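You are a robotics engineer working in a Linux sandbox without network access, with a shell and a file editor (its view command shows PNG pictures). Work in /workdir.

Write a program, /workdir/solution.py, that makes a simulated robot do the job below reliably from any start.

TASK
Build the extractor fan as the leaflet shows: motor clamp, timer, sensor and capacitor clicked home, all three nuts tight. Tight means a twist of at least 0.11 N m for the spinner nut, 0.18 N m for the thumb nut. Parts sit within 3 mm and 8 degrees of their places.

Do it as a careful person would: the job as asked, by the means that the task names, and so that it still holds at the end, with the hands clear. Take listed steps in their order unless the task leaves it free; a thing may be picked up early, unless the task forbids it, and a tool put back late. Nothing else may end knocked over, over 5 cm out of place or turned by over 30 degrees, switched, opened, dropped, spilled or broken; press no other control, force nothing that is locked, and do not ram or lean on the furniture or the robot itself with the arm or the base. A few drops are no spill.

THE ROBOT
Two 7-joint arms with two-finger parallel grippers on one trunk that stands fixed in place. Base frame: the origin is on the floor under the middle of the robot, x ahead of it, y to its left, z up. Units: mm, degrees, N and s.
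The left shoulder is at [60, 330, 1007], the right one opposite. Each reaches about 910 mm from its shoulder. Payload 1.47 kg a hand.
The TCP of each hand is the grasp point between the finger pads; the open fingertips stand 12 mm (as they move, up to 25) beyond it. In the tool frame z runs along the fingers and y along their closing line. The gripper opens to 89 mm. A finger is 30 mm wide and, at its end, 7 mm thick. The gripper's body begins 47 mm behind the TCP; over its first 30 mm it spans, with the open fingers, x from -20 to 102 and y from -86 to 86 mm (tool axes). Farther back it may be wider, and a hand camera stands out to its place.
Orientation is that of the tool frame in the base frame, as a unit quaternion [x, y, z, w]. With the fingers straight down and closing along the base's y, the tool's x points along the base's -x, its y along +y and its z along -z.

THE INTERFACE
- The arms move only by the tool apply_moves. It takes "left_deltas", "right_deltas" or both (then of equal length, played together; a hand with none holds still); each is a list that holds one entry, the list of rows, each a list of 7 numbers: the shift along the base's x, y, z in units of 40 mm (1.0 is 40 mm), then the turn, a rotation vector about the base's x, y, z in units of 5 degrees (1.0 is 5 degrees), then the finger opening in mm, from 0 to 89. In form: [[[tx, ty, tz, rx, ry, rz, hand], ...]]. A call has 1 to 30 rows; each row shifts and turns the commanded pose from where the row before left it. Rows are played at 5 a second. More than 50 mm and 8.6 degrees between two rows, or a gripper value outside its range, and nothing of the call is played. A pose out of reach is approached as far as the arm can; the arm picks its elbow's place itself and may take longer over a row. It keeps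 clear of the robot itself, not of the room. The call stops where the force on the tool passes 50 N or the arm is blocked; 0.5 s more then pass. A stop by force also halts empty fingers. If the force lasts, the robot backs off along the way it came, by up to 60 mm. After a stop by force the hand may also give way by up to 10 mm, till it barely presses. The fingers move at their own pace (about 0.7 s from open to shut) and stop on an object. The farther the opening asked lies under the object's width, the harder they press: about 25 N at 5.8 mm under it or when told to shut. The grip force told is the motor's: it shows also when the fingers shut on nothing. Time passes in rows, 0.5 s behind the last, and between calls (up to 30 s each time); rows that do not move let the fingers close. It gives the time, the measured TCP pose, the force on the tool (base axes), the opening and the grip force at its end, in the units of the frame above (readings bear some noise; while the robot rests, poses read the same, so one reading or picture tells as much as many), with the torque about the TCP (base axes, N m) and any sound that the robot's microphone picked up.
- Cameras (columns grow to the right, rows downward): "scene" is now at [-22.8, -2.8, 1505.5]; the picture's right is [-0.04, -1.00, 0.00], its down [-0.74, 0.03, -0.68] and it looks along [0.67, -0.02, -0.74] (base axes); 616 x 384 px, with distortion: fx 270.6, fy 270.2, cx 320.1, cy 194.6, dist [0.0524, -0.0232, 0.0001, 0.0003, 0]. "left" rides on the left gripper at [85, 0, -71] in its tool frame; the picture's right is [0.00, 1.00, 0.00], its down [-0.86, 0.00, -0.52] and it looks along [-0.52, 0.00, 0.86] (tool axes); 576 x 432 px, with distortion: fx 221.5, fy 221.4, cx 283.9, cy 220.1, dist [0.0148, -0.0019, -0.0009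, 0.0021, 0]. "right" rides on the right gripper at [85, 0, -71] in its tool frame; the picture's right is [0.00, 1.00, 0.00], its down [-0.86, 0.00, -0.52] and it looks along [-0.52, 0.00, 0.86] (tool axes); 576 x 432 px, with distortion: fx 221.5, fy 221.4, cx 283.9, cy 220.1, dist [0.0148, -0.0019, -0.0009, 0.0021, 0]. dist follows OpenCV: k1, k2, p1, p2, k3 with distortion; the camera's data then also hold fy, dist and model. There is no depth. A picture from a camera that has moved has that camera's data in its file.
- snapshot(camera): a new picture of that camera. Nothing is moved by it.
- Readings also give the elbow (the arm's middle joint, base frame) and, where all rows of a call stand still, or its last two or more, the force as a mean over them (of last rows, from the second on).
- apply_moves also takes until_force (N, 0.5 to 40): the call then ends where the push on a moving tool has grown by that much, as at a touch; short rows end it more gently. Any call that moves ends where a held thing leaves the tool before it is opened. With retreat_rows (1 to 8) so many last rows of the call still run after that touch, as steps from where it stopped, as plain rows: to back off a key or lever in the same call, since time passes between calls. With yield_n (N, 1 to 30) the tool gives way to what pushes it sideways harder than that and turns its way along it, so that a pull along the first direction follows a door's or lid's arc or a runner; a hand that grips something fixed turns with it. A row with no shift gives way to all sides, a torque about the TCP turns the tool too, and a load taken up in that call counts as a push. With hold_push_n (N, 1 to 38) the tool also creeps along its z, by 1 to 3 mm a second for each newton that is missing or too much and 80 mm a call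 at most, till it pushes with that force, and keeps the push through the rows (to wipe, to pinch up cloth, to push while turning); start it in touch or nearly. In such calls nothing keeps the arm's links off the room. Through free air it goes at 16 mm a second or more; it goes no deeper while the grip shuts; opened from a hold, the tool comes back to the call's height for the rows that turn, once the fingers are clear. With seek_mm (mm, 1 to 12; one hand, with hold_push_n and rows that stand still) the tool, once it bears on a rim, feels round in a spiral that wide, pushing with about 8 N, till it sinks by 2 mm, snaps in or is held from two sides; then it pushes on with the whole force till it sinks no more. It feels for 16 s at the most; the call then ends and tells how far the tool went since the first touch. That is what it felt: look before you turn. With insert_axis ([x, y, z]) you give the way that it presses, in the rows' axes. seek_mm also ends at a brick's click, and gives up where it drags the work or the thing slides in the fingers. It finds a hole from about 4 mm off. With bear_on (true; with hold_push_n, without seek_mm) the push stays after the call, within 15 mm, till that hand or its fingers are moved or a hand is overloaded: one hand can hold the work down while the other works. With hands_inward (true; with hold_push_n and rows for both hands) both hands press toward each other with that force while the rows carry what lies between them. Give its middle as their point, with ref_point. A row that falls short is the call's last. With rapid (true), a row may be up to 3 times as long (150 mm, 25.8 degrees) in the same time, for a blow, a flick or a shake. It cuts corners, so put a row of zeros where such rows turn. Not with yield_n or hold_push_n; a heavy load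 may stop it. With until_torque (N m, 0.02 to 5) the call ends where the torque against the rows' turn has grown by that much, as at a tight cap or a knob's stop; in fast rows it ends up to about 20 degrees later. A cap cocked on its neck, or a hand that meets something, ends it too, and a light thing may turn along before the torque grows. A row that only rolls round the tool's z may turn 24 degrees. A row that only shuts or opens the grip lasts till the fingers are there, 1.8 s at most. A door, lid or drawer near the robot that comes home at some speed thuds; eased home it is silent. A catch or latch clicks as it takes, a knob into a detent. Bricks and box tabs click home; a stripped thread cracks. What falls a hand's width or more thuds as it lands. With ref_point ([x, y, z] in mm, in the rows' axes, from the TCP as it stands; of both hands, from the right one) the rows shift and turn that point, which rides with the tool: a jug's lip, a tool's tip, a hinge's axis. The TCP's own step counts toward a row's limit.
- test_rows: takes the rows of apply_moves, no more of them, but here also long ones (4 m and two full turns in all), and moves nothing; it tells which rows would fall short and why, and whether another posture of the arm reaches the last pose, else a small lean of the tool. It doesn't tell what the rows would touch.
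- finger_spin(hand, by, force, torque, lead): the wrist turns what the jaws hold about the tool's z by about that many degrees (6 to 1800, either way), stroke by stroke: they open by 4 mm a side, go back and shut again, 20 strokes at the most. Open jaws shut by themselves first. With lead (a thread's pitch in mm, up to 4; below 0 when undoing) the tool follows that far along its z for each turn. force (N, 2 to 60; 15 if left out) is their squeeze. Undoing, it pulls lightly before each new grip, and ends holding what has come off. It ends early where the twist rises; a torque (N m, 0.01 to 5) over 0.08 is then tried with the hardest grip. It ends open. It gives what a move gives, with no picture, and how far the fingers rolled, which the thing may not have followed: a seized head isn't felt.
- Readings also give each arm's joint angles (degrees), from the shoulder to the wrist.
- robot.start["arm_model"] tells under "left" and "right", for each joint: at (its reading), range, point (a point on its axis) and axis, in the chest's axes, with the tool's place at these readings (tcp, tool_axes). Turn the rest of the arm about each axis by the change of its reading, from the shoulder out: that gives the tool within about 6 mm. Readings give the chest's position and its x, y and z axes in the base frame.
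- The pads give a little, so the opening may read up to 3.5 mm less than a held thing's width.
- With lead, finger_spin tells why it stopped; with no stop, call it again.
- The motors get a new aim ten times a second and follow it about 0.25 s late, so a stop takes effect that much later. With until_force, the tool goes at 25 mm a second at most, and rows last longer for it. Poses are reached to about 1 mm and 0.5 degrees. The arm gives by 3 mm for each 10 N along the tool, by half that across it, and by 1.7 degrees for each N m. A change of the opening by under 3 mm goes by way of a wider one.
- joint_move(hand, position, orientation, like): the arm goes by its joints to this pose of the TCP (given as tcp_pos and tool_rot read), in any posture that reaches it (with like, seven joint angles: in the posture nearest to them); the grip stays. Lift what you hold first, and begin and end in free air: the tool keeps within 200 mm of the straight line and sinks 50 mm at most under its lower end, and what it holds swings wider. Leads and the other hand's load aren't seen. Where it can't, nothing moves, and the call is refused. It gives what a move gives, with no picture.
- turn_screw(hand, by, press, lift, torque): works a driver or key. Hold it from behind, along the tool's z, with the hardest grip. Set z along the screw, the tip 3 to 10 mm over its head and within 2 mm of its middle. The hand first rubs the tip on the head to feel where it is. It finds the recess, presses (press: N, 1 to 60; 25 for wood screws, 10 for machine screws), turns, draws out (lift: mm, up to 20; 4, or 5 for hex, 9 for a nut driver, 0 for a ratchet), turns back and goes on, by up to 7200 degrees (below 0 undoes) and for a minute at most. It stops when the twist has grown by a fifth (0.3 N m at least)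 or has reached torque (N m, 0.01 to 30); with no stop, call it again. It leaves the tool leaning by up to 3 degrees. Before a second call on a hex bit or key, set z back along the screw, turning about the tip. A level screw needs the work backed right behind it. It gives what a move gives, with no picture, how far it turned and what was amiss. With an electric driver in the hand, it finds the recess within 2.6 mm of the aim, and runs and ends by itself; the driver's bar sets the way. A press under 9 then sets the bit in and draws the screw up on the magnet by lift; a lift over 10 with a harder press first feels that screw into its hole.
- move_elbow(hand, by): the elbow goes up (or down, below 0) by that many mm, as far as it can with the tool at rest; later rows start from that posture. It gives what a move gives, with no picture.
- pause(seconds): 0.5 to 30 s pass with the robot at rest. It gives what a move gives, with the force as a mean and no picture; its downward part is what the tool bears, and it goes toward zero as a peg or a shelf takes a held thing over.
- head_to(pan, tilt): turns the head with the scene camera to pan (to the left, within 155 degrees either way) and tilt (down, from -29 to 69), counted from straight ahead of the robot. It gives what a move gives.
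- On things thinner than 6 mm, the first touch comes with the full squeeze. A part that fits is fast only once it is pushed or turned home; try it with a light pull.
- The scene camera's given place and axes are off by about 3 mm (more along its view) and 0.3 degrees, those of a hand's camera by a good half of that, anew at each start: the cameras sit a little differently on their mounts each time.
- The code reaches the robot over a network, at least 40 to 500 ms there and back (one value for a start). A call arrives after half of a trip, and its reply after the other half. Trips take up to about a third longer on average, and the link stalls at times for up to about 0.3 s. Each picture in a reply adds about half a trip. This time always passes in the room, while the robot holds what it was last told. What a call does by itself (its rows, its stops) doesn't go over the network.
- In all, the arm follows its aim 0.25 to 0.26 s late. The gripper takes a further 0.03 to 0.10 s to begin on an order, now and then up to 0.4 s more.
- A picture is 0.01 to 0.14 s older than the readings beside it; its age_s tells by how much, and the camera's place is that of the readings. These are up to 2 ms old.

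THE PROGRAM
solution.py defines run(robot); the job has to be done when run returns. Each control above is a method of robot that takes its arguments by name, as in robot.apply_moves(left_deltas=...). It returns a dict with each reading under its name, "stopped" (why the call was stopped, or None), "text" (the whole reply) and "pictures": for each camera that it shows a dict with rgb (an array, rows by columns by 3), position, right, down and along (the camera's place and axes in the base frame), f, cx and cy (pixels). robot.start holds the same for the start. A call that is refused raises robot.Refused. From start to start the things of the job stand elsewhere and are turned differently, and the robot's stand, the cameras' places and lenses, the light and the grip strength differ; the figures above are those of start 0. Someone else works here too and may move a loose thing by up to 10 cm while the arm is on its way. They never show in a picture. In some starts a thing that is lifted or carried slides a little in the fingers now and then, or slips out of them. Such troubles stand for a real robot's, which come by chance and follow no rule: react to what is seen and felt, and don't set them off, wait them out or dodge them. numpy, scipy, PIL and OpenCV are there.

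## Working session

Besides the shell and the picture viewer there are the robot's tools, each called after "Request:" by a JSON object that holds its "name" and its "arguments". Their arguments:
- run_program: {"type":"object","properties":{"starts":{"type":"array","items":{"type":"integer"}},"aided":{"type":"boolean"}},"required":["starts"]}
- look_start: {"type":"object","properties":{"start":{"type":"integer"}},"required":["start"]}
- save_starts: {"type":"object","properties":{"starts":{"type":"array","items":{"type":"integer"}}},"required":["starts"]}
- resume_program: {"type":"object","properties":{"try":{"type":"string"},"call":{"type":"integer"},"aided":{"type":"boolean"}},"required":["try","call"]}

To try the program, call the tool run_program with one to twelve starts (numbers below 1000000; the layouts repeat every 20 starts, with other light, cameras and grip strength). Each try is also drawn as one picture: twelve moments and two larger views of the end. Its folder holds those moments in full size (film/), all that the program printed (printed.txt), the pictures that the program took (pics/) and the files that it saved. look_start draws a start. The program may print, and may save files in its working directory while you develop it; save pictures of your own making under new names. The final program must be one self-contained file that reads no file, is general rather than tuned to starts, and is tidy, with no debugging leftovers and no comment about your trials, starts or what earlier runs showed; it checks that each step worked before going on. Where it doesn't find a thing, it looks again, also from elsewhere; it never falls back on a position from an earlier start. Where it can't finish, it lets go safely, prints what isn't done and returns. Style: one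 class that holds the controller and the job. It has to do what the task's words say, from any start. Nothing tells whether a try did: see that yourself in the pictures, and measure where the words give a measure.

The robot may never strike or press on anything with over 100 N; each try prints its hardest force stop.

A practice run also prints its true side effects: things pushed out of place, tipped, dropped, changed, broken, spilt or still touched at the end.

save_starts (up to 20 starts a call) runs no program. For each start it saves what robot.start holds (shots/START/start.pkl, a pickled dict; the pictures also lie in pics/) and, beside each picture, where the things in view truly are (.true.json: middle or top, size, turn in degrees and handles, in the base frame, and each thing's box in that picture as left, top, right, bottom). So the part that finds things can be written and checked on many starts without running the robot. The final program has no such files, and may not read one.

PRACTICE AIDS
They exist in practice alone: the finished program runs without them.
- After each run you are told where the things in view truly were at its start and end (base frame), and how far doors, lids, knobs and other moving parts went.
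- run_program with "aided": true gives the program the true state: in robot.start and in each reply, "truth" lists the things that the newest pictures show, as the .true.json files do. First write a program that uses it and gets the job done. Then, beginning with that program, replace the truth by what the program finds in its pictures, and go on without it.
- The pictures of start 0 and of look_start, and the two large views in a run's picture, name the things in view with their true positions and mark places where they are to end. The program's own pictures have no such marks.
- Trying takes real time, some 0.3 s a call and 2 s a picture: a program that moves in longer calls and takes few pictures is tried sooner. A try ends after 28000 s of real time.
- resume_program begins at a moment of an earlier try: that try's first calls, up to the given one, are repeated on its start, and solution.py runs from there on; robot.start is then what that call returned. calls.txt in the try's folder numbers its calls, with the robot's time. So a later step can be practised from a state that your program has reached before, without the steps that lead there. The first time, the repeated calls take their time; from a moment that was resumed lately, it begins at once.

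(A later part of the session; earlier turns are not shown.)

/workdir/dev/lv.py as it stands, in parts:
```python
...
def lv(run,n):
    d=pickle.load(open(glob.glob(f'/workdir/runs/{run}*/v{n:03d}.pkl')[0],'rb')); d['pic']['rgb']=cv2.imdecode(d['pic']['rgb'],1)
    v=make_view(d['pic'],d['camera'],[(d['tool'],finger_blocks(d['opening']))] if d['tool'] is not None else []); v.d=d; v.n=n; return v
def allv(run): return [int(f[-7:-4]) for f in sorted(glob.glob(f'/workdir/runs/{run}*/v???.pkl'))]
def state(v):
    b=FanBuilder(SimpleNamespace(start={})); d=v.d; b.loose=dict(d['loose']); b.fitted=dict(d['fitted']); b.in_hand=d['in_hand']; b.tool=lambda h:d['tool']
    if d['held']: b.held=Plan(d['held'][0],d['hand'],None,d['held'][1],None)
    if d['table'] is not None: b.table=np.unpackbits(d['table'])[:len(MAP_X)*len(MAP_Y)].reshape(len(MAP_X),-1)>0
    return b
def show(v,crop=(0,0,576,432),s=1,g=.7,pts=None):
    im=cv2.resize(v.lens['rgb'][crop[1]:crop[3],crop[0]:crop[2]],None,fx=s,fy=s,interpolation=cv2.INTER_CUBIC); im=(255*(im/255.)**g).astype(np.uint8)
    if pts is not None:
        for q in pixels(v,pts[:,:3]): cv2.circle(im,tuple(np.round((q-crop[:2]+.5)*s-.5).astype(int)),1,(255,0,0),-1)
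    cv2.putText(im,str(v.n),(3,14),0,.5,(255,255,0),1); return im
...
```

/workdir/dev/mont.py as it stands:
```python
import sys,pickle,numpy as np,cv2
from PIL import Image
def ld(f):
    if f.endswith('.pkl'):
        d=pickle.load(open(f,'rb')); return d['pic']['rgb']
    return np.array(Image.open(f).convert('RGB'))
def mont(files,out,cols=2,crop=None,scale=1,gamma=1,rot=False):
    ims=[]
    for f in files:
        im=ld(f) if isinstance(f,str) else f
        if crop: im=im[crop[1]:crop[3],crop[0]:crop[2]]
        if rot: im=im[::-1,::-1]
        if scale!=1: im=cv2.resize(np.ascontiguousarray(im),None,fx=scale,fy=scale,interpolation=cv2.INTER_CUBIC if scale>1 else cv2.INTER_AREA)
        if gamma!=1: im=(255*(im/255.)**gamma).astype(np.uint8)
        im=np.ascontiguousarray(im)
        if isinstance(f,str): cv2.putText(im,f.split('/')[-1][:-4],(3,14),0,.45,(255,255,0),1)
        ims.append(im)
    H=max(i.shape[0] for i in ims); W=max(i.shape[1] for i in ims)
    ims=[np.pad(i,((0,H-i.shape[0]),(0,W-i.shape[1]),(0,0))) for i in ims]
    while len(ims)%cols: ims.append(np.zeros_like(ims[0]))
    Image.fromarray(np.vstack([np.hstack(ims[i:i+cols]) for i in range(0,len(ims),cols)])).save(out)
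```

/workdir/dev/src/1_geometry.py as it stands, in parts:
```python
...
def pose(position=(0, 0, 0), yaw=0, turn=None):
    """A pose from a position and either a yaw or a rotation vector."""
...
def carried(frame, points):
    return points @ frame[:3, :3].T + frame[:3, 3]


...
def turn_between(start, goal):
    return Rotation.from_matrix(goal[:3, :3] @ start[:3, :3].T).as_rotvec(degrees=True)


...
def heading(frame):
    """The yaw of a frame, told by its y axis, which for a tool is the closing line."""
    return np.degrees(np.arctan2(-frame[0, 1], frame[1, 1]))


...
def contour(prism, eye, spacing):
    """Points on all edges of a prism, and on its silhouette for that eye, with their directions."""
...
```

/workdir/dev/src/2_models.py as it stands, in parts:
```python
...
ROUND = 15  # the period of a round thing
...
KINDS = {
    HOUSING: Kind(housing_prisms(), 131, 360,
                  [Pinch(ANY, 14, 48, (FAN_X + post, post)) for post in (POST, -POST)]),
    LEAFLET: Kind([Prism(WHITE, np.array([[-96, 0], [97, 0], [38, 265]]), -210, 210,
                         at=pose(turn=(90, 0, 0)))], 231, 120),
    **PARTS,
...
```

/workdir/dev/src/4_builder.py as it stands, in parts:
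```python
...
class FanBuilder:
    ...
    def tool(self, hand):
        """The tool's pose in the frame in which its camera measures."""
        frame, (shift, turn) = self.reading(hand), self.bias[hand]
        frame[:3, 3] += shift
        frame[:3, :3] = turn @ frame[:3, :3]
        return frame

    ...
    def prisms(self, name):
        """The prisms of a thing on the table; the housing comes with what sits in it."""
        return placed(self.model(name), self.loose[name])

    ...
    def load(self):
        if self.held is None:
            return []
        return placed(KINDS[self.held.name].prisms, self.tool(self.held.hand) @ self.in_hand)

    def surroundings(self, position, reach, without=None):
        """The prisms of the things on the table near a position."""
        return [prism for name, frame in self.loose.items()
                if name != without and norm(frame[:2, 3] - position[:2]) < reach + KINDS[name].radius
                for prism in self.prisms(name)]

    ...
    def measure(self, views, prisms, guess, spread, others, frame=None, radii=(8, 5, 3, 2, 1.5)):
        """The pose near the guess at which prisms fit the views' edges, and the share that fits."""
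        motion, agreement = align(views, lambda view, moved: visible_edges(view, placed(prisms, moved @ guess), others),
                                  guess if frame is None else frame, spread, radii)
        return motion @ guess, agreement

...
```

```bash
cd /workdir; sed -n '/>fit motor clamp/,/!fit/p' runs/030_start119/log.txt | awk '/!fit/{print; exit} {print}' | grep -v 'look v' | grep -E '<plan_|>take|LOW|hold|measure motor|heard|!|settled' | sed 's/^ *//; s/apply //; s/, /,/g' | cut -c1-170 | head -70; echo; sed -n '/>fit grille/,/!fit/p' runs/030_start115/log.txt | awk '/!fit/{print; exit} {print}' | grep -E '>take|LOW|measure grille|heard|!' | sed 's/^ *//; s/apply //; s/, /,/g' | cut -c1-170
```

```text
>take Plan(fan housing right w14 g<-84.9 -50.9 73.0 y-75.0 t180.0> -> <659.9 -113.5 740.0 y-73.3 t0.0>)
>take Plan(motor clamp right w54.5 g<0.0 0.0 29.9 y-90.0 t180.0> -> <652.6 -77.1 746.0 y-70.5 t0.0>)
measure motor clamp [-0.87,-0.25,0.0] [0.0,0.0,-0.93] 0.63
hold 0.00 <650.6 -74.4 857.8 y-70.2 t0.3> []
hold 0.00 <652.4 -78.1 769.6 y-70.7 t0.2> []
settled [-0.31,0.03,-3.71] [0.16,-0.23,-0.11]
LOW motor clamp <-0.3 1.3 9.9 y0.1 t0.3> True
LOW motor clamp <0.3 1.6 9.8 y0.1 t0.3> True
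LOW motor clamp <0.4 2.1 9.3 y0.1 t0.5> True
LOW motor clamp <0.0 4.2 2.4 y-0.0 t0.2> False
hold -3.82 <653.9 -76.8 758.2 y-70.3 t0.4> []
settled [-0.28,0.31,-1.82] [-0.14,0.18,0.01]
LOW motor clamp <0.5 0.3 14.8 y0.1 t0.3> True
hold 0.00 <651.5 -78.7 767.5 y-70.3 t0.3> []
settled [-0.11,-0.46,-3.29] [0.1,-0.13,0.1]
LOW motor clamp <-0.5 -1.0 16.3 y-0.1 t0.1> True
hold 0.00 <649.1 -77.9 766.8 y-70.3 t0.2> []
settled [-0.53,-0.18,-3.97] [0.11,-0.14,0.09]
LOW motor clamp <-0.1 2.0 6.0 y0.0 t0.3> True
LOW motor clamp <-0.4 2.8 6.0 y0.0 t0.3> True
LOW motor clamp <-0.0 2.7 5.9 y0.0 t0.5> True
LOW motor clamp <-0.4 3.1 6.1 y0.0 t0.1> True
hold 0.00 <652.6 -76.6 766.2 y-70.3 t0.0> []
settled [0.12,0.17,-3.8] [0.01,0.02,0.04]
LOW motor clamp <1.5 0.4 15.8 y-0.0 t0.1> True
hold 0.00 <650.4 -79.8 766.6 y-70.3 t0.0> []
settled [-0.78,0.15,-1.22] [0.02,0.12,0.03]
LOW motor clamp <-1.1 1.8 6.1 y0.1 t0.5> True
LOW motor clamp <-1.0 1.6 5.8 y0.2 t0.5> True
LOW motor clamp <-1.1 1.0 5.9 y0.2 t0.2> True
LOW motor clamp <-1.1 0.9 5.9 y0.2 t0.2> True
hold 1.65 <649.3 -77.0 765.7 y-70.2 t0.1> []
settled [-0.19,0.35,-3.55] [-0.29,0.09,-0.1]
LOW motor clamp <0.2 -2.1 14.4 y-0.0 t0.3> True
hold -4.16 <644.8 -77.8 771.3 y-70.0 t0.3> []
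settled [-0.01,-0.45,-0.79] [0.32,0.29,0.01]
LOW motor clamp <0.1 2.5 8.6 y-0.0 t0.4> True
LOW motor clamp <-0.0 2.9 8.6 y-0.0 t0.3> True
LOW motor clamp <0.2 2.6 8.6 y-0.0 t0.3> True
LOW motor clamp <0.1 2.9 8.6 y-0.0 t0.4> True
!insert RuntimeError('the motor clamp does not go into its seat')
!fit RuntimeError('the motor clamp does not go into its seat')

>take Plan(grille right w29.7 g<0.0 -0.0 31.7 y120.0 t180.0> -> <648.3 -57.0 816.0 y90.3 t0.0>)
measure grille [-1.02,-1.11,0.0] [0.0,0.0,0.05] 0.82
LOW grille <0.9 -0.6 20.2 y-0.4 t0.1> True
LOW grille <0.5 -0.9 20.1 y0.3 t0.4> True
LOW grille <-0.5 0.6 20.5 y0.1 t0.2> True
LOW grille <1.4 -0.6 20.0 y0.1 t0.2> True
LOW grille <-0.9 -0.4 20.4 y-0.4 t0.2> True
LOW grille <2.0 0.6 20.3 y0.3 t0.1> True
LOW grille <-1.2 1.9 19.5 y-0.3 t0.5> True
LOW grille <1.0 -1.8 19.6 y0.3 t0.4> True
!insert RuntimeError('the grille does not go into its seat')
!fit RuntimeError('the grille does not go into its seat')
```

```bash
cd /workdir; sed -n '/>fit grille/,/!fit/p' runs/030_start115/log.txt | awk '/!fit/{print; exit} {print}' | sed 's/^ *//; s/apply //; s/, /,/g' | cut -c1-150 | sed -n 1,48p; cat dev/lv.py | head -30
```

```text
>fit grille
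>take Plan(grille right w29.7 g<0.0 -0.0 31.7 y120.0 t180.0> -> <648.3 -57.0 816.0 y90.3 t0.0>)
.266 t555 l n21 p[399.5,676.3,1018.0] F[0.0,0.2,0.3] M0.0 o88.7 q[-23,1,-23,107,0,72,-1] 
.267 t558 r n14 p[690.6,-297.3,885.3] F[-0.5,0.1,-0.3] M0.03 o88.5 q[2,36,1,81,-1,64,35] 
look v268 right bias [-1.25,-1.24,-0.2]
measure grille [-1.02,-1.11,0.0] [0.0,0.0,0.05] 0.82
.269 t562 r n5 p[687.4,-297.7,796.8] F[0.7,-0.6,-0.2] M0.0 o48.2 
.270 t563 r n6 p[689.6,-295.7,771.2] F[0.0,0.1,0.5] M0.0 o48.2 
.271 t565 r n2 p[689.5,-295.7,771.1] F[-0.1,0.4,-0.2] M0.02 o29.5 
look v272 right bias [-0.85,-0.81,0.36]
measure fan housing [0.05,0.11,0.0] [0.0,0.0,0.07] 0.79
>insert Plan(grille right w29.7 g<0.0 -0.0 31.7 y120.0 t180.0> -> <648.3 -57.0 816.0 y90.3 t0.0>)
.273 t567 r n6 p[689.0,-297.4,891.0] F[-0.5,-0.3,-1.0] M0.0 o29.5 
.274 t570 r n9 p[649.8,-55.6,892.7] F[0.0,0.7,0.0] M-0.01 o29.5 q[15,40,14,73,-10,68,0] 
look v275 right bias [-0.91,-0.73,0.26]
measure fan housing [-2.83,0.76,0.0] [0.0,0.0,0.08] 0.80
hold 0.00 <649.1 -56.2 861.5 y90.1 t0.1> []
.276 t574 r n2 p[647.9,-59.4,890.5] F[-0.2,0.3,-0.8] M-0.03 o29.5 
.277 t575 r n5 p[648.4,-58.9,874.2] F[0.4,-0.4,-0.5] M0.01 o29.5 
look v278 right bias [-1.05,-0.72,0.55]
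measure fan housing [-0.14,0.12,0.0] [0.0,0.0,0.01] 0.80
hold 1.55 <647.5 -59.5 841.7 y90.6 t0.1> []
.279 t579 r n2 p[648.4,-60.1,873.3] F[0.0,0.7,-0.8] M-0.03 o29.5 
.280 t580 r n2 p[647.3,-58.9,871.0] F[-0.1,0.2,0.1] M0.0 o29.5 
.281 t581 r n2 p[648.9,-59.9,869.7] F[-0.2,-0.2,-0.3] M-0.02 o29.5 
.282 t582 r n2 p[649.0,-58.6,869.7] F[-0.5,0.2,0.2] M-0.01 o29.5 
settled [-0.7,-0.83,-0.74] [0.04,0.24,0.38]
.283 t583 r n13 p[649.0,-58.6,868.7] F[-0.1,0.2,-0.2] M0.06 o29.5 q[15,41,14,76,-10,64,0] {'stopped': "TOUCH 3"}
LOW grille <0.9 -0.6 20.2 y-0.4 t0.1> True
.284 t584 r n3 p[648.5,-59.7,875.8] F[-0.2,-0.5,-0.3] M0.01 o29.5 
look v285 right bias [-0.93,-0.59,0.55]
measure fan housing [0.05,0.03,0.0] [0.0,0.0,0.01] 0.78
hold 0.00 <647.8 -60.2 843.3 y90.1 t0.1> []
.286 t588 r n2 p[648.2,-59.0,872.5] F[-0.6,-0.7,-1.8] M0.02 o29.5 
.287 t589 r n2 p[648.4,-60.1,872.3] F[-0.4,0.5,-0.4] M-0.02 o29.5 
settled [0.07,0.4,-3.35] [-0.28,-0.33,-0.17]
.288 t591 r n14 p[649.3,-59.2,868.6] F[0.7,0.7,1.3] M0.09 o29.5 q[15,41,14,76,-10,64,-1] {'stopped': "TOUCH 5"}
LOW grille <0.5 -0.9 20.1 y0.3 t0.4> True
.289 t592 r n3 p[649.6,-60.3,875.3] F[-0.3,0.7,-0.9] M0.01 o29.5 
look v290 right bias [-1.05,-0.49,0.33]
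measure fan housing [0.21,-0.02,0.0] [0.0,0.0,-0.03] 0.81
hold 0.00 <648.6 -60.5 842.6 y90.5 t0.3> []
.291 t595 r n2 p[647.2,-60.0,873.6] F[-0.7,0.0,-0.4] M0.01 o29.5 
settled [0.28,-0.18,-4.43] [-0.25,-0.2,-0.12]
.292 t597 r n14 p[647.7,-59.9,869.2] F[-0.3,0.3,0.6] M-0.01 o29.5 q[15,41,14,76,-10,64,-1] {'stopped': "TOUCH 5"}
LOW grille <-0.5 0.6 20.5 y0.1 t0.2> True
.293 t598 r n3 p[647.5,-59.7,875.2] F[-1.1,0.4,0.5] M-0.02 o29.5 
look v294 right bias [-0.87,-0.6,0.32]
import sys,glob,pickle,time; sys.path.insert(0,'/workdir/dev')
for f in sorted(glob.glob('/workdir/dev/src/[1234]_*.py')): exec(open(f).read())
from mont import mont
def lv(run,n):
    d=pickle.load(open(glob.glob(f'/workdir/runs/{run}*/v{n:03d}.pkl')[0],'rb')); d['pic']['rgb']=cv2.imdecode(d['pic']['rgb'],1)
    v=make_view(d['pic'],d['camera'],[(d['tool'],finger_blocks(d['opening']))] if d['tool'] is not None else []); v.d=d; v.n=n; return v
def allv(run): return [int(f[-7:-4]) for f in sorted(glob.glob(f'/workdir/runs/{run}*/v???.pkl'))]
def state(v):
    b=FanBuilder(SimpleNamespace(start={})); d=v.d; b.loose=dict(d['loose']); b.fitted=dict(d['fitted']); b.in_hand=d['in_hand']; b.tool=lambda h:d['tool']
    if d['held']: b.held=Plan(d['held'][0],d['hand'],None,d['held'][1],None)
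    if d['table'] is not None: b.table=np.unpackbits(d['table'])[:len(MAP_X)*len(MAP_Y)].reshape(len(MAP_X),-1)>0
    return b
def show(v,crop=(0,0,576,432),s=1,g=.7,pts=None):
    im=cv2.resize(v.lens['rgb'][crop[1]:crop[3],crop[0]:crop[2]],None,fx=s,fy=s,interpolation=cv2.INTER_CUBIC); im=(255*(im/255.)**g).astype(np.uint8)
    if pts is not None:
        for q in pixels(v,pts[:,:3]): cv2.circle(im,tuple(np.round((q-crop[:2]+.5)*s-.5).astype(int)),1,(255,0,0),-1)
    cv2.putText(im,str(v.n),(3,14),0,.5,(255,255,0),1); return im
if __name__=='__main__':
    a=sys.argv; crop=(188,170,388,380) if a[2]=='c' else (0,0,576,432)
    mont([show(lv(a[1],int(n)),crop,2.4 if a[2]=='c' else 1) for n in a[3:]],'/workdir/dev/t.png',4 if a[2]=='c' else 3)
```

```bash
cd /workdir; sed -n '/>take Plan(motor clamp/,/!fit/p' runs/030_start119/log.txt | awk '/!fit/{print; exit} {print}' | sed 's/^ *//; s/apply //; s/, /,/g' | cut -c1-150 | sed -n 8,62p
```

```text
look v65 right bias [0.35,1.08,1.16]
measure fan housing [0.22,-0.03,0.0] [0.0,0.0,0.0] 0.61
>insert Plan(motor clamp right w54.5 g<0.0 0.0 29.9 y-90.0 t180.0> -> <652.6 -77.1 746.0 y-70.5 t0.0>)
.66 t142 r n6 p[547.3,23.5,890.0] F[0.2,0.2,-0.3] M-0.05 o55.1 
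.67 t145 r n13 p[651.3,-74.9,887.9] F[-0.9,-0.1,-0.4] M0.02 o55.1 q[11,40,18,75,-12,67,10] 
look v68 right bias [0.53,0.76,0.84]
measure fan housing [-0.1,-0.06,0.0] [0.0,0.0,-0.04] 0.81
hold 0.00 <650.6 -74.4 857.8 y-70.2 t0.3> []
.69 t148 r n2 p[653.2,-77.2,889.9] F[-0.4,0.3,-0.7] M0.03 o55.1 
.70 t152 r n20 p[652.7,-78.6,799.5] F[-0.4,0.0,0.4] M-0.01 o55.1 q[10,46,18,81,-15,56,12] 
look v71 right bias [0.68,0.76,1.06]
measure fan housing [-0.0,0.3,0.0] [0.0,0.0,0.01] 0.61
hold 0.00 <652.4 -78.1 769.6 y-70.7 t0.2> []
.72 t155 r n2 p[653.6,-77.3,795.2] F[-0.3,0.4,0.5] M-0.03 o55.1 
settled [-0.31,0.03,-3.71] [0.16,-0.23,-0.11]
.73 t157 r n12 p[654.4,-76.5,785.8] F[-0.2,0.7,0.6] M0.04 o55.1 q[11,48,17,79,-16,56,12] {'stopped': "TOUCH 8"}
LOW motor clamp <-0.3 1.3 9.9 y0.1 t0.3> True
.74 t159 r n10 p[654.9,-77.0,785.7] F[-0.6,0.2,1.2] M-0.01 o55.1 q[11,48,17,79,-16,55,12] {'stopped': "TOUCH 6"}
LOW motor clamp <0.3 1.6 9.8 y0.1 t0.3> True
.75 t161 r n11 p[655.5,-76.9,785.2] F[-0.5,-0.5,0.6] M-0.01 o55.1 q[11,48,17,78,-15,56,12] {'stopped': "TOUCH 8"}
LOW motor clamp <0.4 2.1 9.3 y0.1 t0.5> True
.76 t165 r n13 p[657.2,-75.9,778.3] F[-3.2,-2.0,16.2] M0.01 o54.6 q[11,49,17,78,-16,55,12] 
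LOW motor clamp <0.0 4.2 2.4 y-0.0 t0.2> False
.77 t166 r n5 p[654.6,-77.2,784.7] F[0.4,-0.1,-0.1] M0.01 o54.6 
look v78 right bias [0.59,0.89,0.66]
measure fan housing [-0.08,-0.87,0.0] [0.0,0.0,0.2] 0.67
hold -3.82 <653.9 -76.8 758.2 y-70.3 t0.4> []
.79 t169 r n2 p[652.1,-78.4,789.9] F[0.0,0.2,-0.9] M-0.02 o54.6 
.80 t170 r n2 p[652.4,-77.0,788.5] F[0.2,-0.3,0.4] M0.02 o54.6 
.81 t171 r n2 p[652.5,-78.1,788.8] F[-0.5,0.3,0.7] M0.01 o54.6 
settled [-0.28,0.31,-1.82] [-0.14,0.18,0.01]
.82 t172 r n10 p[652.6,-78.2,787.3] F[-0.1,-0.4,0.6] M0.02 o54.6 q[10,47,17,81,-15,54,12] {'stopped': "TOUCH 4"}
LOW motor clamp <0.5 0.3 14.8 y0.1 t0.3> True
.83 t174 r n3 p[651.8,-79.3,793.7] F[0.6,-0.7,-0.4] M-0.02 o54.6 
look v84 right bias [0.71,0.78,0.93]
measure fan housing [0.39,-1.18,0.0] [0.0,0.0,0.09] 0.70
hold 0.00 <651.5 -78.7 767.5 y-70.3 t0.3> []
.85 t176 r n2 p[649.9,-78.0,790.9] F[-0.1,0.6,-0.3] M0.0 o54.6 
.86 t177 r n2 p[650.2,-78.3,790.0] F[-0.4,0.1,0.5] M-0.02 o54.6 
settled [-0.11,-0.46,-3.29] [0.1,-0.13,0.1]
.87 t178 r n11 p[650.0,-78.2,788.5] F[0.8,0.0,-0.6] M0.01 o54.6 q[11,46,17,81,-15,55,12] {'stopped': "TOUCH 3"}
LOW motor clamp <-0.5 -1.0 16.3 y-0.1 t0.1> True
.88 t180 r n3 p[649.7,-78.3,793.1] F[-0.3,0.4,-0.6] M0.04 o54.6 
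look v89 right bias [0.52,0.72,0.81]
measure fan housing [-0.01,-0.3,0.0] [0.0,0.0,-0.01] 0.64
hold 0.00 <649.1 -77.9 766.8 y-70.3 t0.2> []
.90 t182 r n2 p[652.8,-77.8,790.8] F[-0.3,0.5,-0.6] M-0.04 o54.6 
settled [-0.53,-0.18,-3.97] [0.11,-0.14,0.09]
.91 t185 r n11 p[652.8,-77.6,778.3] F[-0.2,0.4,1.2] M-0.01 o54.6 q[11,48,17,81,-15,54,12] {'stopped': "TOUCH 9"}
LOW motor clamp <-0.1 2.0 6.0 y0.0 t0.3> True
.92 t186 r n7 p[653.5,-77.0,778.3] F[-0.8,0.9,0.6] M0.0 o54.6 {'stopped': "TOUCH 5"}
LOW motor clamp <-0.4 2.8 6.0 y0.0 t0.3> True
.93 t189 r n9 p[653.3,-77.5,778.2] F[-0.9,1.3,1.0] M-0.02 o54.6 q[11,48,17,81,-15,53,12] {'stopped': "TOUCH 8"}
LOW motor clamp <-0.0 2.7 5.9 y0.0 t0.5> True
.94 t191 r n11 p[653.8,-77.0,778.4] F[-0.2,0.2,1.3] M-0.02 o54.6 q[11,48,16,80,-15,54,12] {'stopped': "TOUCH 11"}
```

```bash
cd /workdir/dev; cat > t10.py <<'E'
from lv import *
ims=[]
for run,ns in (('030_start115',(272,278,290)),('030_start119',(65,71,78))):
    for n in ns:
        v=lv(run,n); b=state(v); d=v.d
        pr=b.load() if b.held else b.prisms('grille' if '115' in run else 'motor clamp') if ('grille' if '115' in run else 'motor clamp') in b.loose else []
        pts=np.vstack([contour(p,v.eye,6) for p in pr[:2]+pr[-4:]]) if pr else None
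        ims.append(show(v,(108,130,468,400),1.8,pts=pts))
mont(ims,'t.png',3)
E
python3 t10.py
```

```text
(no output)
```

View /workdir/dev/t.png

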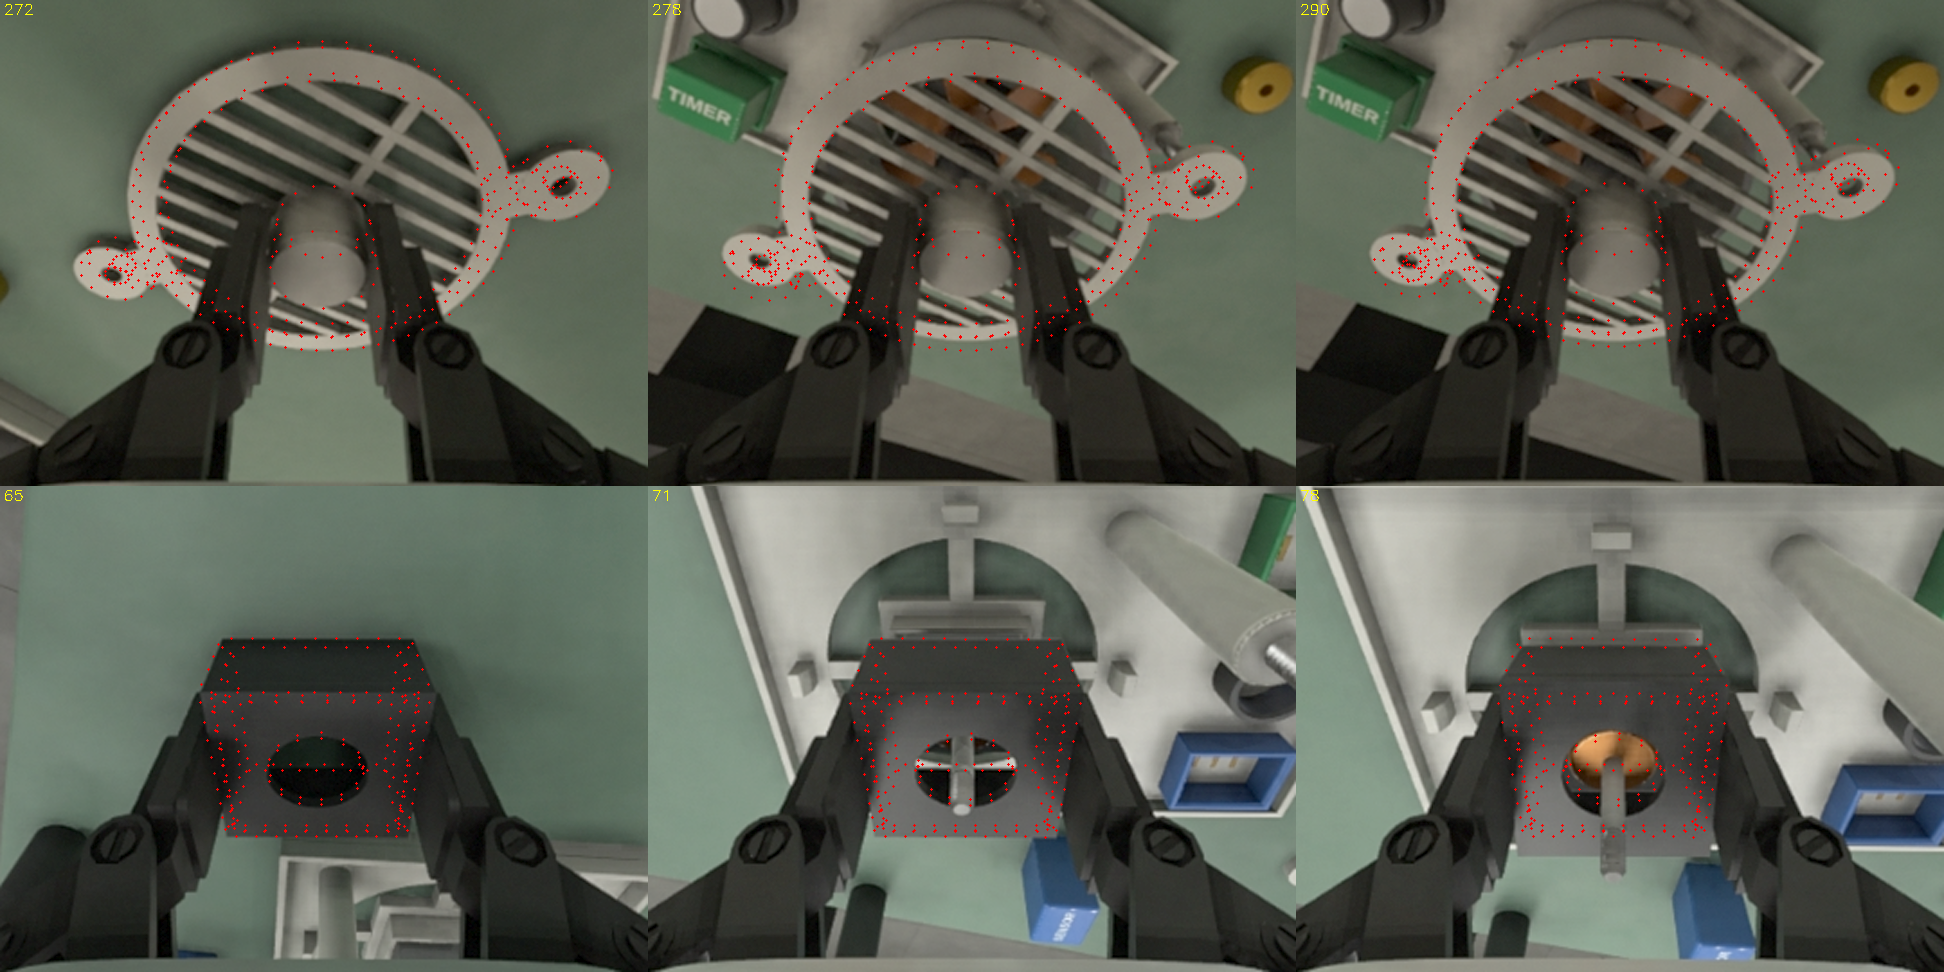

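```bash
cd /workdir/dev; cat > t11.py <<'E'
from lv import *
import sys
np.set_printoptions(precision=1,suppress=True,linewidth=200)
def full(b,v,spread):
    name=b.held.name; tool=v.d['tool']; before=tool@b.in_hand; others=b.surroundings(tool[:3,3],200)
    frame=pose(carried(tool,np.array([0,0,10.])),heading(tool))
    f,a=b.measure([v],KINDS[name].prisms,before,spread,others,frame,radii=(6,4,3,2,1.5))
    _,a0=b.measure([v],KINDS[name].prisms,before,(0,0,.01,0,0,0),others,frame,radii=(1.5,))
    return frame[:3,:3].T@(f-before)[:3,3],frame[:3,:3].T@turn_between(before,f),a0,a
for run in sys.argv[1:]:
    for n in allv(run):
        d=pickle.load(open(glob.glob(f'/workdir/runs/{run}*/v{n:03d}.pkl')[0],'rb'))
        if d['held'] and 'insert' in d['stack'] and 'hover' not in d['stack']:
            v=lv(run,n); b=state(v); name=b.held.name
            s,t,a0,a=full(b,v,(1.5,.15,2,1,4,2*(KINDS[name].period!=ROUND)))
            print(run[-3:],n,name,s,t,'%.2f %.2f'%(a0,a))
E
sed -n '/^def align/,/^def /p' src/3_vision.py; python3 t11.py 030_start115 030_start119 022_start103
```

```text
def align(views, edges, frame, spread, radii):
    """The motion that lays edges on those in the views, and the share of them that agree.

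    edges(view, motion) gives points, directions and ways across, with the change of colour that
    way. spread tells how uncertain the shifts and turns are, in the axes of the frame.
    """
    def motion(amounts):
        return frame @ pose(amounts[:3], turn=amounts[3:]) @ inv(frame)

    spread, amounts, agreement = np.array(spread, float), np.zeros(6), 0
    for radius in radii:
        now, rows = motion(amounts), []
        nudges = [motion(amounts + 0.01 * step) @ inv(now) for step in np.diag(spread)]
        for view in views:
            lines, change = edges(view, now)
            if len(lines):
                spots, normals = edge_normals(view, lines)
                normals *= np.sign(((pixels(view, lines[:, :3] + 0.1 * lines[:, 6:]) - spots) * normals).sum(1))[:, None]
                slopes = [((pixels(view, carried(nudge, lines[:, :3])) - spots) * normals).sum(1) / 0.01
                          for nudge in nudges]
                rows.append(np.column_stack([*slopes, *edge_offsets(view, spots, normals, change, radius)]))
        if sum(map(len, rows)) < 8:
            return now, 0
        rows = np.vstack(rows)
        slopes, offsets, strength = rows[:, :6], rows[:, 6], rows[:, 7]
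        weights = trust = np.clip((strength - 2) / 8, 0, 1)
        for _ in range(6):
            step = np.linalg.solve(slopes.T @ (slopes * weights[:, None]) + np.eye(6),
                                   slopes.T @ (offsets * weights) - amounts / np.maximum(spread, 1e-9))
            misfit = offsets - slopes @ step
            weights = trust / (1 + (4 * misfit / radius) ** 2)
        amounts += step * spread
        agreement = np.mean((abs(misfit) < 0.8) & (strength > 3))
    return motion(amounts), agreement


def gains(view, colours, scene, points):
115 24 motor [-0.3  0.   0.2] [ 0.   0.8 -0. ] 0.51 0.54
115 51 motor clamp [ 0.8 -0.  -0.7] [-0.2 -2.   1. ] 0.61 0.80
115 71 timer [-0.2 -0.2  0.3] [-0.3  0.3  0.2] 0.82 0.86
115 92 sensor [-0.3 -0.4  0.2] [-0.5  0.   0.7] 0.50 0.47
115 113 capacitor [ 0.7  0.  -1.3] [0.1 1.  0. ] 0.64 0.85
115 131 impeller [-1.5  0.1  1.5] [ 0.2 -0.2  0.2] 0.54 0.68
115 155 spinner nut [ 0.6 -0.1 -0.5] [-0.2 -0.9  0. ] 1.00 1.00
115 258 duct ring [-0.2 -0.1  0.7] [-0.1 -0.1 -0. ] 0.47 0.86
115 278 grille [ 0.2 -0.  -3.8] [-0.1 -0.4 -2.4] 0.20 0.79
115 285 grille [ 0.3 -0.  -2.3] [-0.2 -0.6 -2.4] 0.33 0.80
115 290 grille [ 0.3 -0.  -2.3] [-0.2 -0.6 -2.4] 0.33 0.79
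115 294 grille [ 0.2 -0.  -2.3] [-0.1 -0.5 -2.4] 0.33 0.79
115 301 grille [ 0.3 -0.  -2.3] [-0.1 -0.6 -2.4] 0.33 0.80
115 306 grille [ 0.2 -0.  -2.3] [-0.1 -0.4 -2.4] 0.33 0.79
115 311 grille [ 0.3 -0.  -2.3] [-0.1 -0.5 -2.4] 0.33 0.79
115 315 grille [ 0.2 -0.  -2.3] [-0.1 -0.4 -2.4] 0.32 0.79
115 339 grille [0.1 0.1 0.3] [ 0.1 -0.5  0. ] 0.78 0.79
115 360 first thumb nut [ 0.5 -0.1 -1.8] [-0.2  2.6  0. ] 0.65 0.83
115 497 second thumb nut [-0.3  0.   0.2] [0.1 3.2 0. ] 0.73 0.87
119 35 motor [0.1 0.1 0.4] [ 0.1 -1.3  0.1] 0.77 0.75
119 42 motor [0.  0.1 0.6] [ 0.1 -1.1 -0.1] 0.72 0.74
119 71 motor clamp [ 1.6 -0.1 -1.2] [-0.1 -2.4 -0.3] 0.68 0.66
119 78 motor clamp [3.4 0.  2.8] [ -0.  -11.9  -0. ] 0.16 0.75
119 84 motor clamp [ 3.9 -0.1 -1.3] [ -0.2 -12.5  -0.1] 0.30 0.78
119 89 motor clamp [ 2.1 -0.   0.1] [-0.2 -7.6 -0.1] 0.33 0.65
119 96 motor clamp [ 3.8 -0.1 -1.2] [ -0.  -12.6   0. ] 0.34 0.75
119 100 motor clamp [ 2.6 -0.  -0.3] [-0.2 -8.5 -0.2] 0.31 0.70
119 110 motor clamp [ 3.5 -0.  -1. ] [  0.  -12.    0.1] 0.22 0.64
119 115 motor clamp [1.1 0.  0.4] [ 0.  -0.3 -0.2] 0.11 0.21
119 157 motor clamp [ 0.7 -0.1 -0.4] [-0.2 -0.8 -0.4] 0.72 0.63
119 177 timer [-0.2 -0.3  0.3] [-0.5  0.3  0.5] 0.74 0.80
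119 197 sensor [-0.2  0.   0.3] [ 0.   0.3 -0. ] 1.00 1.00
119 219 capacitor [ 0.2  0.1 -0.5] [ 0.2  1.3 -0. ] 0.76 0.96
119 242 impeller [-1.7  0.2  2.2] [0.3 0.4 0.5] 0.44 0.66
119 264 spinner nut [ 1.3  0.  -1.2] [ 0.1 -1.2  0. ] 0.53 0.95
119 368 duct ring [-0.3  0.2 -0.2] [ 0.3 -0.1  0. ] 0.57 0.81
119 388 grille [0.1 0.  0.1] [ 0.2 -0.5  0.1] 0.81 0.81
119 410 first thumb nut [ 0.3 -0.  -0.7] [-0.   1.7  0. ] 0.82 0.89
119 414 first thumb nut [ 0.4 -0.  -0.8] [-0.   1.7  0. ] 0.80 0.84
103 80 motor [ 0.4 -0.1  0.1] [-0.1 -1.6 -0.2] 0.62 0.62
103 100 motor clamp [ 0.4  0.1 -0.3] [ 0.2 -1.  -0.2] 0.70 0.73
103 132 timer [-0.7  0.   0.7] [0.  0.7 0.1] 0.69 0.75
103 152 sensor [-0.3  0.   0.6] [0.  0.4 0.7] 0.76 0.97
103 160 sensor [-0.5 -0.2  0.8] [-0.3  0.8  0.4] 0.62 1.00
103 179 capacitor [ 0.9 -0.1 -1.8] [-0.1  0.6 -0. ] 0.73 0.91
103 198 impeller [-1.1 -0.1  1.9] [-0.1  0.1 -0.1] 0.54 0.70
103 217 spinner nut [ 1.2  0.  -1. ] [0.  1.1 0. ] 0.52 1.00
103 251 duct ring [-5.1 -0.4 -2. ] [-0.6  4.2 -0. ] 0.45 0.89
103 258 duct ring [-7.2 -3.   0.9] [-2.9  5.8  0. ] 0.17 0.87
103 264 duct ring [-7.2 -0.8 -5.4] [-1.  6. -0.] 0.14 0.89
103 272 duct ring [-6.9 -1.  -2.5] [-1.1  5.8 -0. ] 0.33 0.90
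103 277 duct ring [-7.  -0.6 -2.8] [-0.8  5.9  0. ] 0.24 0.91
103 284 duct ring [-7.7 -2.1 -1.2] [-2.2  6.2 -0. ] 0.24 0.88
103 289 duct ring [-7.7 -0.5 -4.9] [-0.7  6.5  0. ] 0.13 0.90
103 299 duct ring [-7.  -0.9 -4.3] [-1.1  5.8  0. ] 0.16 0.90
103 336 duct ring [0.1 0.2 0.2] [ 0.1 -0.1  0. ] 0.88 0.89
103 363 grille [ 0.1 -0.   0.1] [-0.1 -0.3 -0. ] 0.83 0.82
103 381 first thumb nut [-0.1  0.  -0. ] [ 0.1  3.1 -0. ] 0.76 0.89
103 417 second thumb nut [-0.2 -0.   0. ] [-0.1  3.7 -0. ] 0.73 0.93
```

```bash
cd /workdir; sed -n '/>fit grille/,$p' runs/030_start117/log.txt | grep -E '>take|>seek|>inspect|INSPECT|measure grille|heard|!|left the tool|CHANGE|>fit|>set_down|plan_r' | sed 's/^ *//; s/apply //; s/, /,/g' | cut -c1-190 | head -70; sed -n '/^def gains/,$p' dev/src/3_vision.py
```

```text
>fit grille
>take Plan(grille right w29.7 g<0.0 0.0 31.7 y-90.0 t180.0> -> <619.6 -61.3 816.0 y-85.4 t0.0>)
measure grille [0.84,-0.64,0.0] [0.0,0.0,-0.78] 0.76
.296 t609 r n6 p[505.3,-400.0,892.1] F[0.4,-0.2,0.0] M0.01 o0.0 {'stopped': 'stopped in row 6 (right hand): the held thing left the tool; the commanded pose is now the measured one'}
!hover RuntimeError('the grille slipped out of the fingers')
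!insert RuntimeError('the grille slipped out of the fingers')
!fit RuntimeError('the grille slipped out of the fingers')
>fit grille
>seek grille
>inspect grille [502.5,-407.5,752.0] <0.0 0.0 0.0 y-0.0 t0.0>
measure grille [-0.72,1.05,-0.4] [0.92,-1.12,-0.73] 0.20
measure grille [0.54,0.73,0.29] [-1.04,-1.14,0.43] 0.17
measure grille [0.04,0.21,-0.71] [-0.03,0.87,-0.61] 0.18
measure grille [-0.32,0.76,0.83] [0.34,1.51,-0.47] 0.19
measure grille [-0.4,0.88,-1.06] [1.17,-1.51,-1.8] 0.15
measure grille [1.12,-0.04,1.85] [-0.79,-1.54,0.18] 0.14
INSPECT grille False 313 true [] cpu 24.95
>inspect grille [402.5,-332.5,848.0] <0.0 0.0 0.0 y-0.0 t0.0>
measure grille [0.83,-0.46,0.18] [0.15,-0.28,-0.21] 0.17
measure grille [0.75,-0.62,0.0] [-0.87,0.38,-0.24] 0.16
measure grille [-0.06,-0.39,0.24] [1.18,-0.28,0.31] 0.17
measure grille [1.22,-0.28,0.15] [-0.89,-0.2,-0.19] 0.18
measure grille [-0.0,-1.1,-1.55] [-0.6,2.16,1.37] 0.18
measure grille [0.68,-0.51,1.29] [0.95,1.16,-2.28] 0.18
INSPECT grille False 322 true [] cpu 29.13
>inspect grille [502.5,-407.5,752.0] <0.0 0.0 0.0 y-0.0 t0.0>
measure grille [1.25,-1.05,-1.85] [2.36,-1.24,0.79] 0.23
measure grille [-1.64,-0.68,1.01] [-2.34,-0.95,0.27] 0.22
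measure grille [2.68,-1.62,0.46] [-0.56,-0.72,-3.58] 0.24
measure grille [-1.33,0.3,-0.54] [-0.39,-0.8,-0.15] 0.24
measure grille [5.4,1.02,-1.18] [1.52,-4.61,0.08] 0.26
measure grille [-1.62,0.25,0.52] [-2.0,-3.7,-0.15] 0.20
INSPECT grille False 336 true [] cpu 23.14
>inspect grille [402.5,-332.5,848.0] <0.0 0.0 0.0 y-0.0 t0.0>
measure grille [1.15,0.69,0.42] [-1.16,-0.49,-1.67] 0.14
measure grille [-1.39,0.66,0.27] [1.41,0.79,0.73] 0.12
measure grille [2.77,0.36,-0.36] [0.69,0.15,0.67] 0.13
measure grille [-0.78,0.22,-0.11] [0.77,0.36,-0.45] 0.13
measure grille [-0.84,-0.19,-0.18] [-2.07,-0.32,-0.17] 0.11
measure grille [-0.09,-0.55,-0.33] [2.46,1.1,-1.14] 0.11
INSPECT grille False 345 true [] cpu 23.68
>inspect grille [502.5,-407.5,752.0] <0.0 0.0 0.0 y-0.0 t0.0>
measure grille [0.1,-0.26,-0.06] [-0.61,2.2,0.69] 0.23
measure grille [-0.23,-0.09,0.51] [-0.12,0.85,-1.11] 0.21
measure grille [-0.28,-1.35,-0.66] [0.08,0.63,-2.59] 0.23
measure grille [0.25,-1.51,0.55] [0.32,0.09,2.43] 0.23
measure grille [-1.24,0.39,-0.12] [0.36,2.35,-0.34] 0.19
measure grille [1.21,0.58,-0.38] [-0.85,0.76,1.46] 0.19
INSPECT grille False 359 true [] cpu 22.77
>inspect grille [402.5,-332.5,848.0] <0.0 0.0 0.0 y-0.0 t0.0>
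measure grille [-0.51,-0.16,-1.0] [-0.21,-0.68,0.6] 0.14
measure grille [0.61,-0.12,0.83] [0.28,-0.55,-1.54] 0.14
measure grille [0.42,-0.13,-0.3] [-0.21,0.76,-1.16] 0.14
measure grille [-0.15,-0.06,0.44] [0.55,1.03,0.86] 0.14
measure grille [-1.44,0.34,-0.19] [1.88,-2.24,0.4] 0.13
measure grille [2.12,0.37,-0.02] [0.23,-1.86,-0.97] 0.12
INSPECT grille False 368 true [] cpu 25.93
!seek RuntimeError('the fallen grille was not found')
!retrieve RuntimeError('the fallen grille was not found')
!fit RuntimeError('the fallen grille was not found')
>fit grille
>seek grille
>inspect grille [502.5,-407.5,752.0] <0.0 0.0 0.0 y-0.0 t0.0>
measure grille [0.73,-0.06,-0.65] [1.01,-0.38,0.27] 0.21
measure grille [-0.68,0.01,0.21] [-0.7,-0.29,-0.22] 0.20
measure grille [-0.03,0.18,0.11] [-0.07,-0.56,4.99] 0.21
measure grille [-0.36,0.26,-0.06] [-0.49,-0.19,-3.9] 0.22
measure grille [-2.47,0.35,-0.49] [0.88,0.22,-0.33] 0.20
measure grille [2.43,0.42,0.05] [-0.48,-0.05,-0.01] 0.20
INSPECT grille False 386 true [] cpu 22.93
def gains(view, colours, scene, points):
    """How much better than the known scene each colour explains what shows at a table of points."""
    def misfit(colour):
        return np.min([((shown - tints(light * np.array(colour), TABLE)) ** 2).sum(2)
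                       for light in (0.5, 0.7, 1, 1.3)], 0)

    spots = pixels(view, points)
    shown, clear = tints(sampled(view.image, spots), view.table), sampled(view.clear, spots, cv2.INTER_NEAREST)
    index = cast(scene, view.eye, points.reshape(-1, 3) - view.eye)[1].reshape(clear.shape)
    known = misfit(np.array([prism.colour for prism in scene])[index])
    return np.array([clear * (index >= 0) * (known - other) / (known + other + 0.1) for other in map(misfit, colours)])


def stray_places(kind, views, scene, cells, floor):
    """The places over cells of the map, at any height, with the most of a part's colour unexplained."""
    rows, columns = (slice(found.min(), found.max() + 1, 2) for found in np.nonzero(cells))
    points = np.array([map_points(floor + height, rows, columns) for height in range(12, 110, 16)])
    votes = [sum(np.maximum(gains(view, [kind.prisms[0].colour], scene, layer)[0], -0.3) for view in views)
             for layer in points]
    score = np.array([cv2.GaussianBlur(vote, (0, 0), kind.radius / 4 / CELL) for vote in votes])
    score[:, ~cells[rows, columns]] = -np.inf
    while True:
        place = points[np.unravel_index(score.argmax(), score.shape)]
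        score[norm((points - place)[..., :2], axis=3) < kind.radius + 40] = -np.inf
        yield place


def colour_support(kind, views, scene, place):
    """A function that tells how much a part, in a pose near a place, helps to explain the views."""
    def support(frame):
        prisms, total = placed(kind.prisms, frame), 0
        for eye, rays, limit, gain in clues:
            depth, index, _ = cast(prisms, eye, rays)
            front = np.flatnonzero(depth < limit)
            total += gain[index[front], front].sum()
        return total / area

    standing, clues, area = placed(kind.prisms, pose(place - middle_of(kind))), [], 1
    steps = np.linspace(-1, 1, 40) * (norm(np.vstack(list(map(corners, standing))) - place, axis=1).max() + 12)
    for view in views:
        points = place + steps[:, None] * view.camera[:3, 0] + steps[:, None, None] * view.camera[:3, 1]
        rays = points.reshape(-1, 3) - view.eye
        gain = gains(view, [prism.colour for prism in kind.prisms], scene, points)
        clues.append((view.eye, rays, cast(scene, view.eye, rays)[0], gain.reshape(len(gain), -1)))
        area += (cast(standing, view.eye, rays)[1] >= 0).sum()
    return support


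def any_attitude(kind, support, place):
    """The pose near a place, in any attitude, that has the most support; upright is the likeliest."""
    def merit(frame):
        return support(frame @ centred) + (0.2 if kind.radius > FLAT else 0.02) * frame[2, 2]

    def improved(score, frame, size):
        for step in chance.normal(0, size, (10, 6)) * (chance.random((10, 6)) < 0.6):
            other = pose(frame[:3, 3] + 6 * step[:3], turn=20 * step[3:]) @ pose(-frame[:3, 3]) @ frame
            score, frame = max((score, frame), (merit(other), other), key=lambda pair: pair[0])
        return score, frame

    centred, chance = pose(-middle_of(kind)), np.random.default_rng(0)
    frames = [pose(place, yaw) @ pose(turn=turn) for yaw in range(0, 360, 45)
              for turn in ((0, 0, 0), (90, 0, 0), (0, 90, 0), (180, 0, 0))]
    best = [(merit(frame), frame) for frame in frames]
    for count, size in ((32, 1), (20, 0.8), (12, 0.6), (8, 0.5), (6, 0.4), (4, 0.3), (3, 0.2), (2, 0.15), (2, 0.1)):
        best = sorted((improved(*pair, size) for pair in best[:count]), key=lambda pair: -pair[0])
    return best[0][1] @ centred


def mark_contrast(mark, views, scene, frame):
    """How well a part's mark shows where it would be in a pose; a little if it cannot be seen."""
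    height, way, length, shade = mark
    stripes = carried(frame, np.array([[(x, y, height) for x in np.linspace(-length, length, 12)]
                                       for y in (0, -7.5, 7.5)]))
    contrasts = []
    for view in views:
        spots, ray = pixels(view, stripes), stripes.mean((0, 1)) - view.eye
        if (-way * frame[:3, 2] @ ray > 0.35 * norm(ray) and cast(scene, view.eye, ray[None])[0] > 1
                and sampled(view.clear, spots, cv2.INTER_NEAREST).all()):
            middle, *flanks = shade * np.log(sampled(view.image, spots).mean((1, 2)) + 4)
            contrasts.append(middle - max(flanks))
    return np.clip(max(contrasts, default=0.08), 0, 0.25)
```

```bash
cd /workdir/dev; cat t5b.py; sed -n '/^def detect/,/^def [a-z_]*(/p' src/3_vision.py | head -30; grep -h INSPECT ../runs/021*/log.txt ../runs/022*/log.txt ../runs/030*/log.txt | wc -l; for r in ../runs/021* ../runs/022* ../runs/030*; do grep INSPECT $r/log.txt | sed "s/^ */${r##*/} /" | cut -c1-150; done | grep -E 'grille|ring|impeller'
```

```text
exec(open('/workdir/dev/t5.py').read().split("def support")[0])
def go(run,last,exp=np.eye(4)):
    for name,place,ns,l in cases(run):
        if ns[-1]!=last: continue
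        vs=[lv(run,n) for n in ns]; b=state(vs[-1]); b.loose.pop(name,None); b.fallen={name}; it=iter(vs)
        b.level={'left':0,'right':0}; b.travel=lambda *a:0; b.look=lambda h:next(it); b.can_visit=lambda *a:True
        M=b.measure; ms=[]
        def m(*a,**k):
            r=M(*a,**k); ms.append('%.2f/t%.0f'%(r[1],tilt(r[0]))); return r
        b.measure=m
        r=b.inspect(name,place,exp); out=''
        if r:
            F=b.loose[name]; out='%s t%.0f'%(carried(F,middle_of(PARTS[name])).round(),tilt(F)); t0=time.time()
            try: P=b.plan_righting(name); out+=' %s tool t%.0f -> %s t%.0f tool t%.0f'%(P.hand,tilt(F@P.grasp),P.goal[:3,3].round(),tilt(P.goal),tilt(P.goal@P.grasp))
            except RuntimeError as e: out+=str(e)
        print(run[-2:],name,r,out,ms[-6:],l.split('true')[1].split('cpu')[0].replace('.00',''))
for a in sys.argv[1:]: go(a.split(':')[0],int(a.split(':')[1]))
if len(sys.argv)>5: go('021_start62',467,pose(turn=(180,0,0))); go('021_start61',518,pose(turn=(180,0,0)))
def detect(prisms, kind, views, free, height, places):
    """The best likeness of a thing, and its pose, in any turn near any of the places."""
    step = 15 if kind.radius > 40 else 22.5
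    yaws = np.arange(0, kind.period, step) - kind.period // 2 // step * step
    guesses = [pose(place, yaw) for place in places for yaw in yaws]
    score, found = best_match(prisms, guesses, views, free, height, int((30 + kind.radius / 3) / CELL))
    for spread in (step, step / 2, step / 4, step / 8):
        turns = (0,) if kind.period == ROUND else (0, -spread, spread)
        score, found = best_match(prisms, [found @ pose(yaw=yaw) for yaw in turns], views, free, height, 8)
    return score, found


def edge_normals(view, lines):
71
021_start61 INSPECT duct ring True 422 [563.17, -0.36, 775.24] 0.09 true [[[564.00 -1.00 775.00] 132.00 0]] cpu 5.42
021_start61 INSPECT grille True 471 [688.8, -420.73, 742.94] 0.26 true [[[690.00 -421.00 751.00] -48.00 0]] cpu 16.89
021_start62 INSPECT impeller True 206 [494.73, -20.65, 760.41] 15.92 true [[[495.00 -20.00 760.00] -145.00 16]] cpu 14.15
021_start62 INSPECT impeller True 230 [549.73, 99.19, 750.86] 0.14 true [[[550.00 98.00 751.00] -162.00 0]] cpu 14.19
021_start62 INSPECT grille True 422 [711.49, -341.37, 742.41] 0.64 true [[[712.00 -341.00 751.00] 90.00 0]] cpu 15.63
021_start69 INSPECT impeller True 285 [572.32, -145.32, 761.3] 155.64 true [[[571.00 -142.00 770.00] -5.00 24]] cpu 8.63
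021_start69 INSPECT impeller True 295 [572.35, -145.25, 761.3] 155.45 true [[[571.00 -142.00 770.00] -5.00 24]] cpu 8.69
021_start69 INSPECT impeller True 305 [572.21, -145.42, 761.18] 155.48 true [[[571.00 -142.00 770.00] -5.00 24]] cpu 8.87
021_start69 INSPECT impeller True 315 [572.33, -145.42, 761.07] 155.68 true [[[571.00 -142.00 770.00] -5.00 24]] cpu 8.70
021_start73 INSPECT duct ring False 350 true [[[675.00 109.00 775.00] 73.00 0]] cpu 5.36
021_start73 INSPECT duct ring True 359 [674.7, 110.81, 775.63] 0.53 true [[[675.00 109.00 775.00] 73.00 0]] cpu 5.55
021_start73 INSPECT grille True 407 [669.73, -241.13, 740.87] 0.08 true [[[670.00 -240.00 751.00] 71.00 0]] cpu 15.31
022_start103 INSPECT duct ring True 322 [633.85, 75.87, 775.08] 0.13 true [] cpu 7.75
030_start113 INSPECT duct ring True 275 [676.02, 453.89, 775.58] 0.09 true [] cpu 5.79
030_start117 INSPECT grille False 313 true [] cpu 24.95
030_start117 INSPECT grille False 322 true [] cpu 29.13
030_start117 INSPECT grille False 336 true [] cpu 23.14
030_start117 INSPECT grille False 345 true [] cpu 23.68
030_start117 INSPECT grille False 359 true [] cpu 22.77
030_start117 INSPECT grille False 368 true [] cpu 25.93
030_start117 INSPECT grille False 386 true [] cpu 22.93
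030_start117 INSPECT grille False 395 true [] cpu 27.69
030_start117 INSPECT grille False 409 true [] cpu 22.47
030_start117 INSPECT grille False 418 true [] cpu 24.52
030_start117 INSPECT grille False 433 true [] cpu 21.64
030_start117 INSPECT grille False 442 true [] cpu 21.87
030_start117 INSPECT grille True 460 [534.41, -411.67, 742.49] 1.87 true [] cpu 15.59
```

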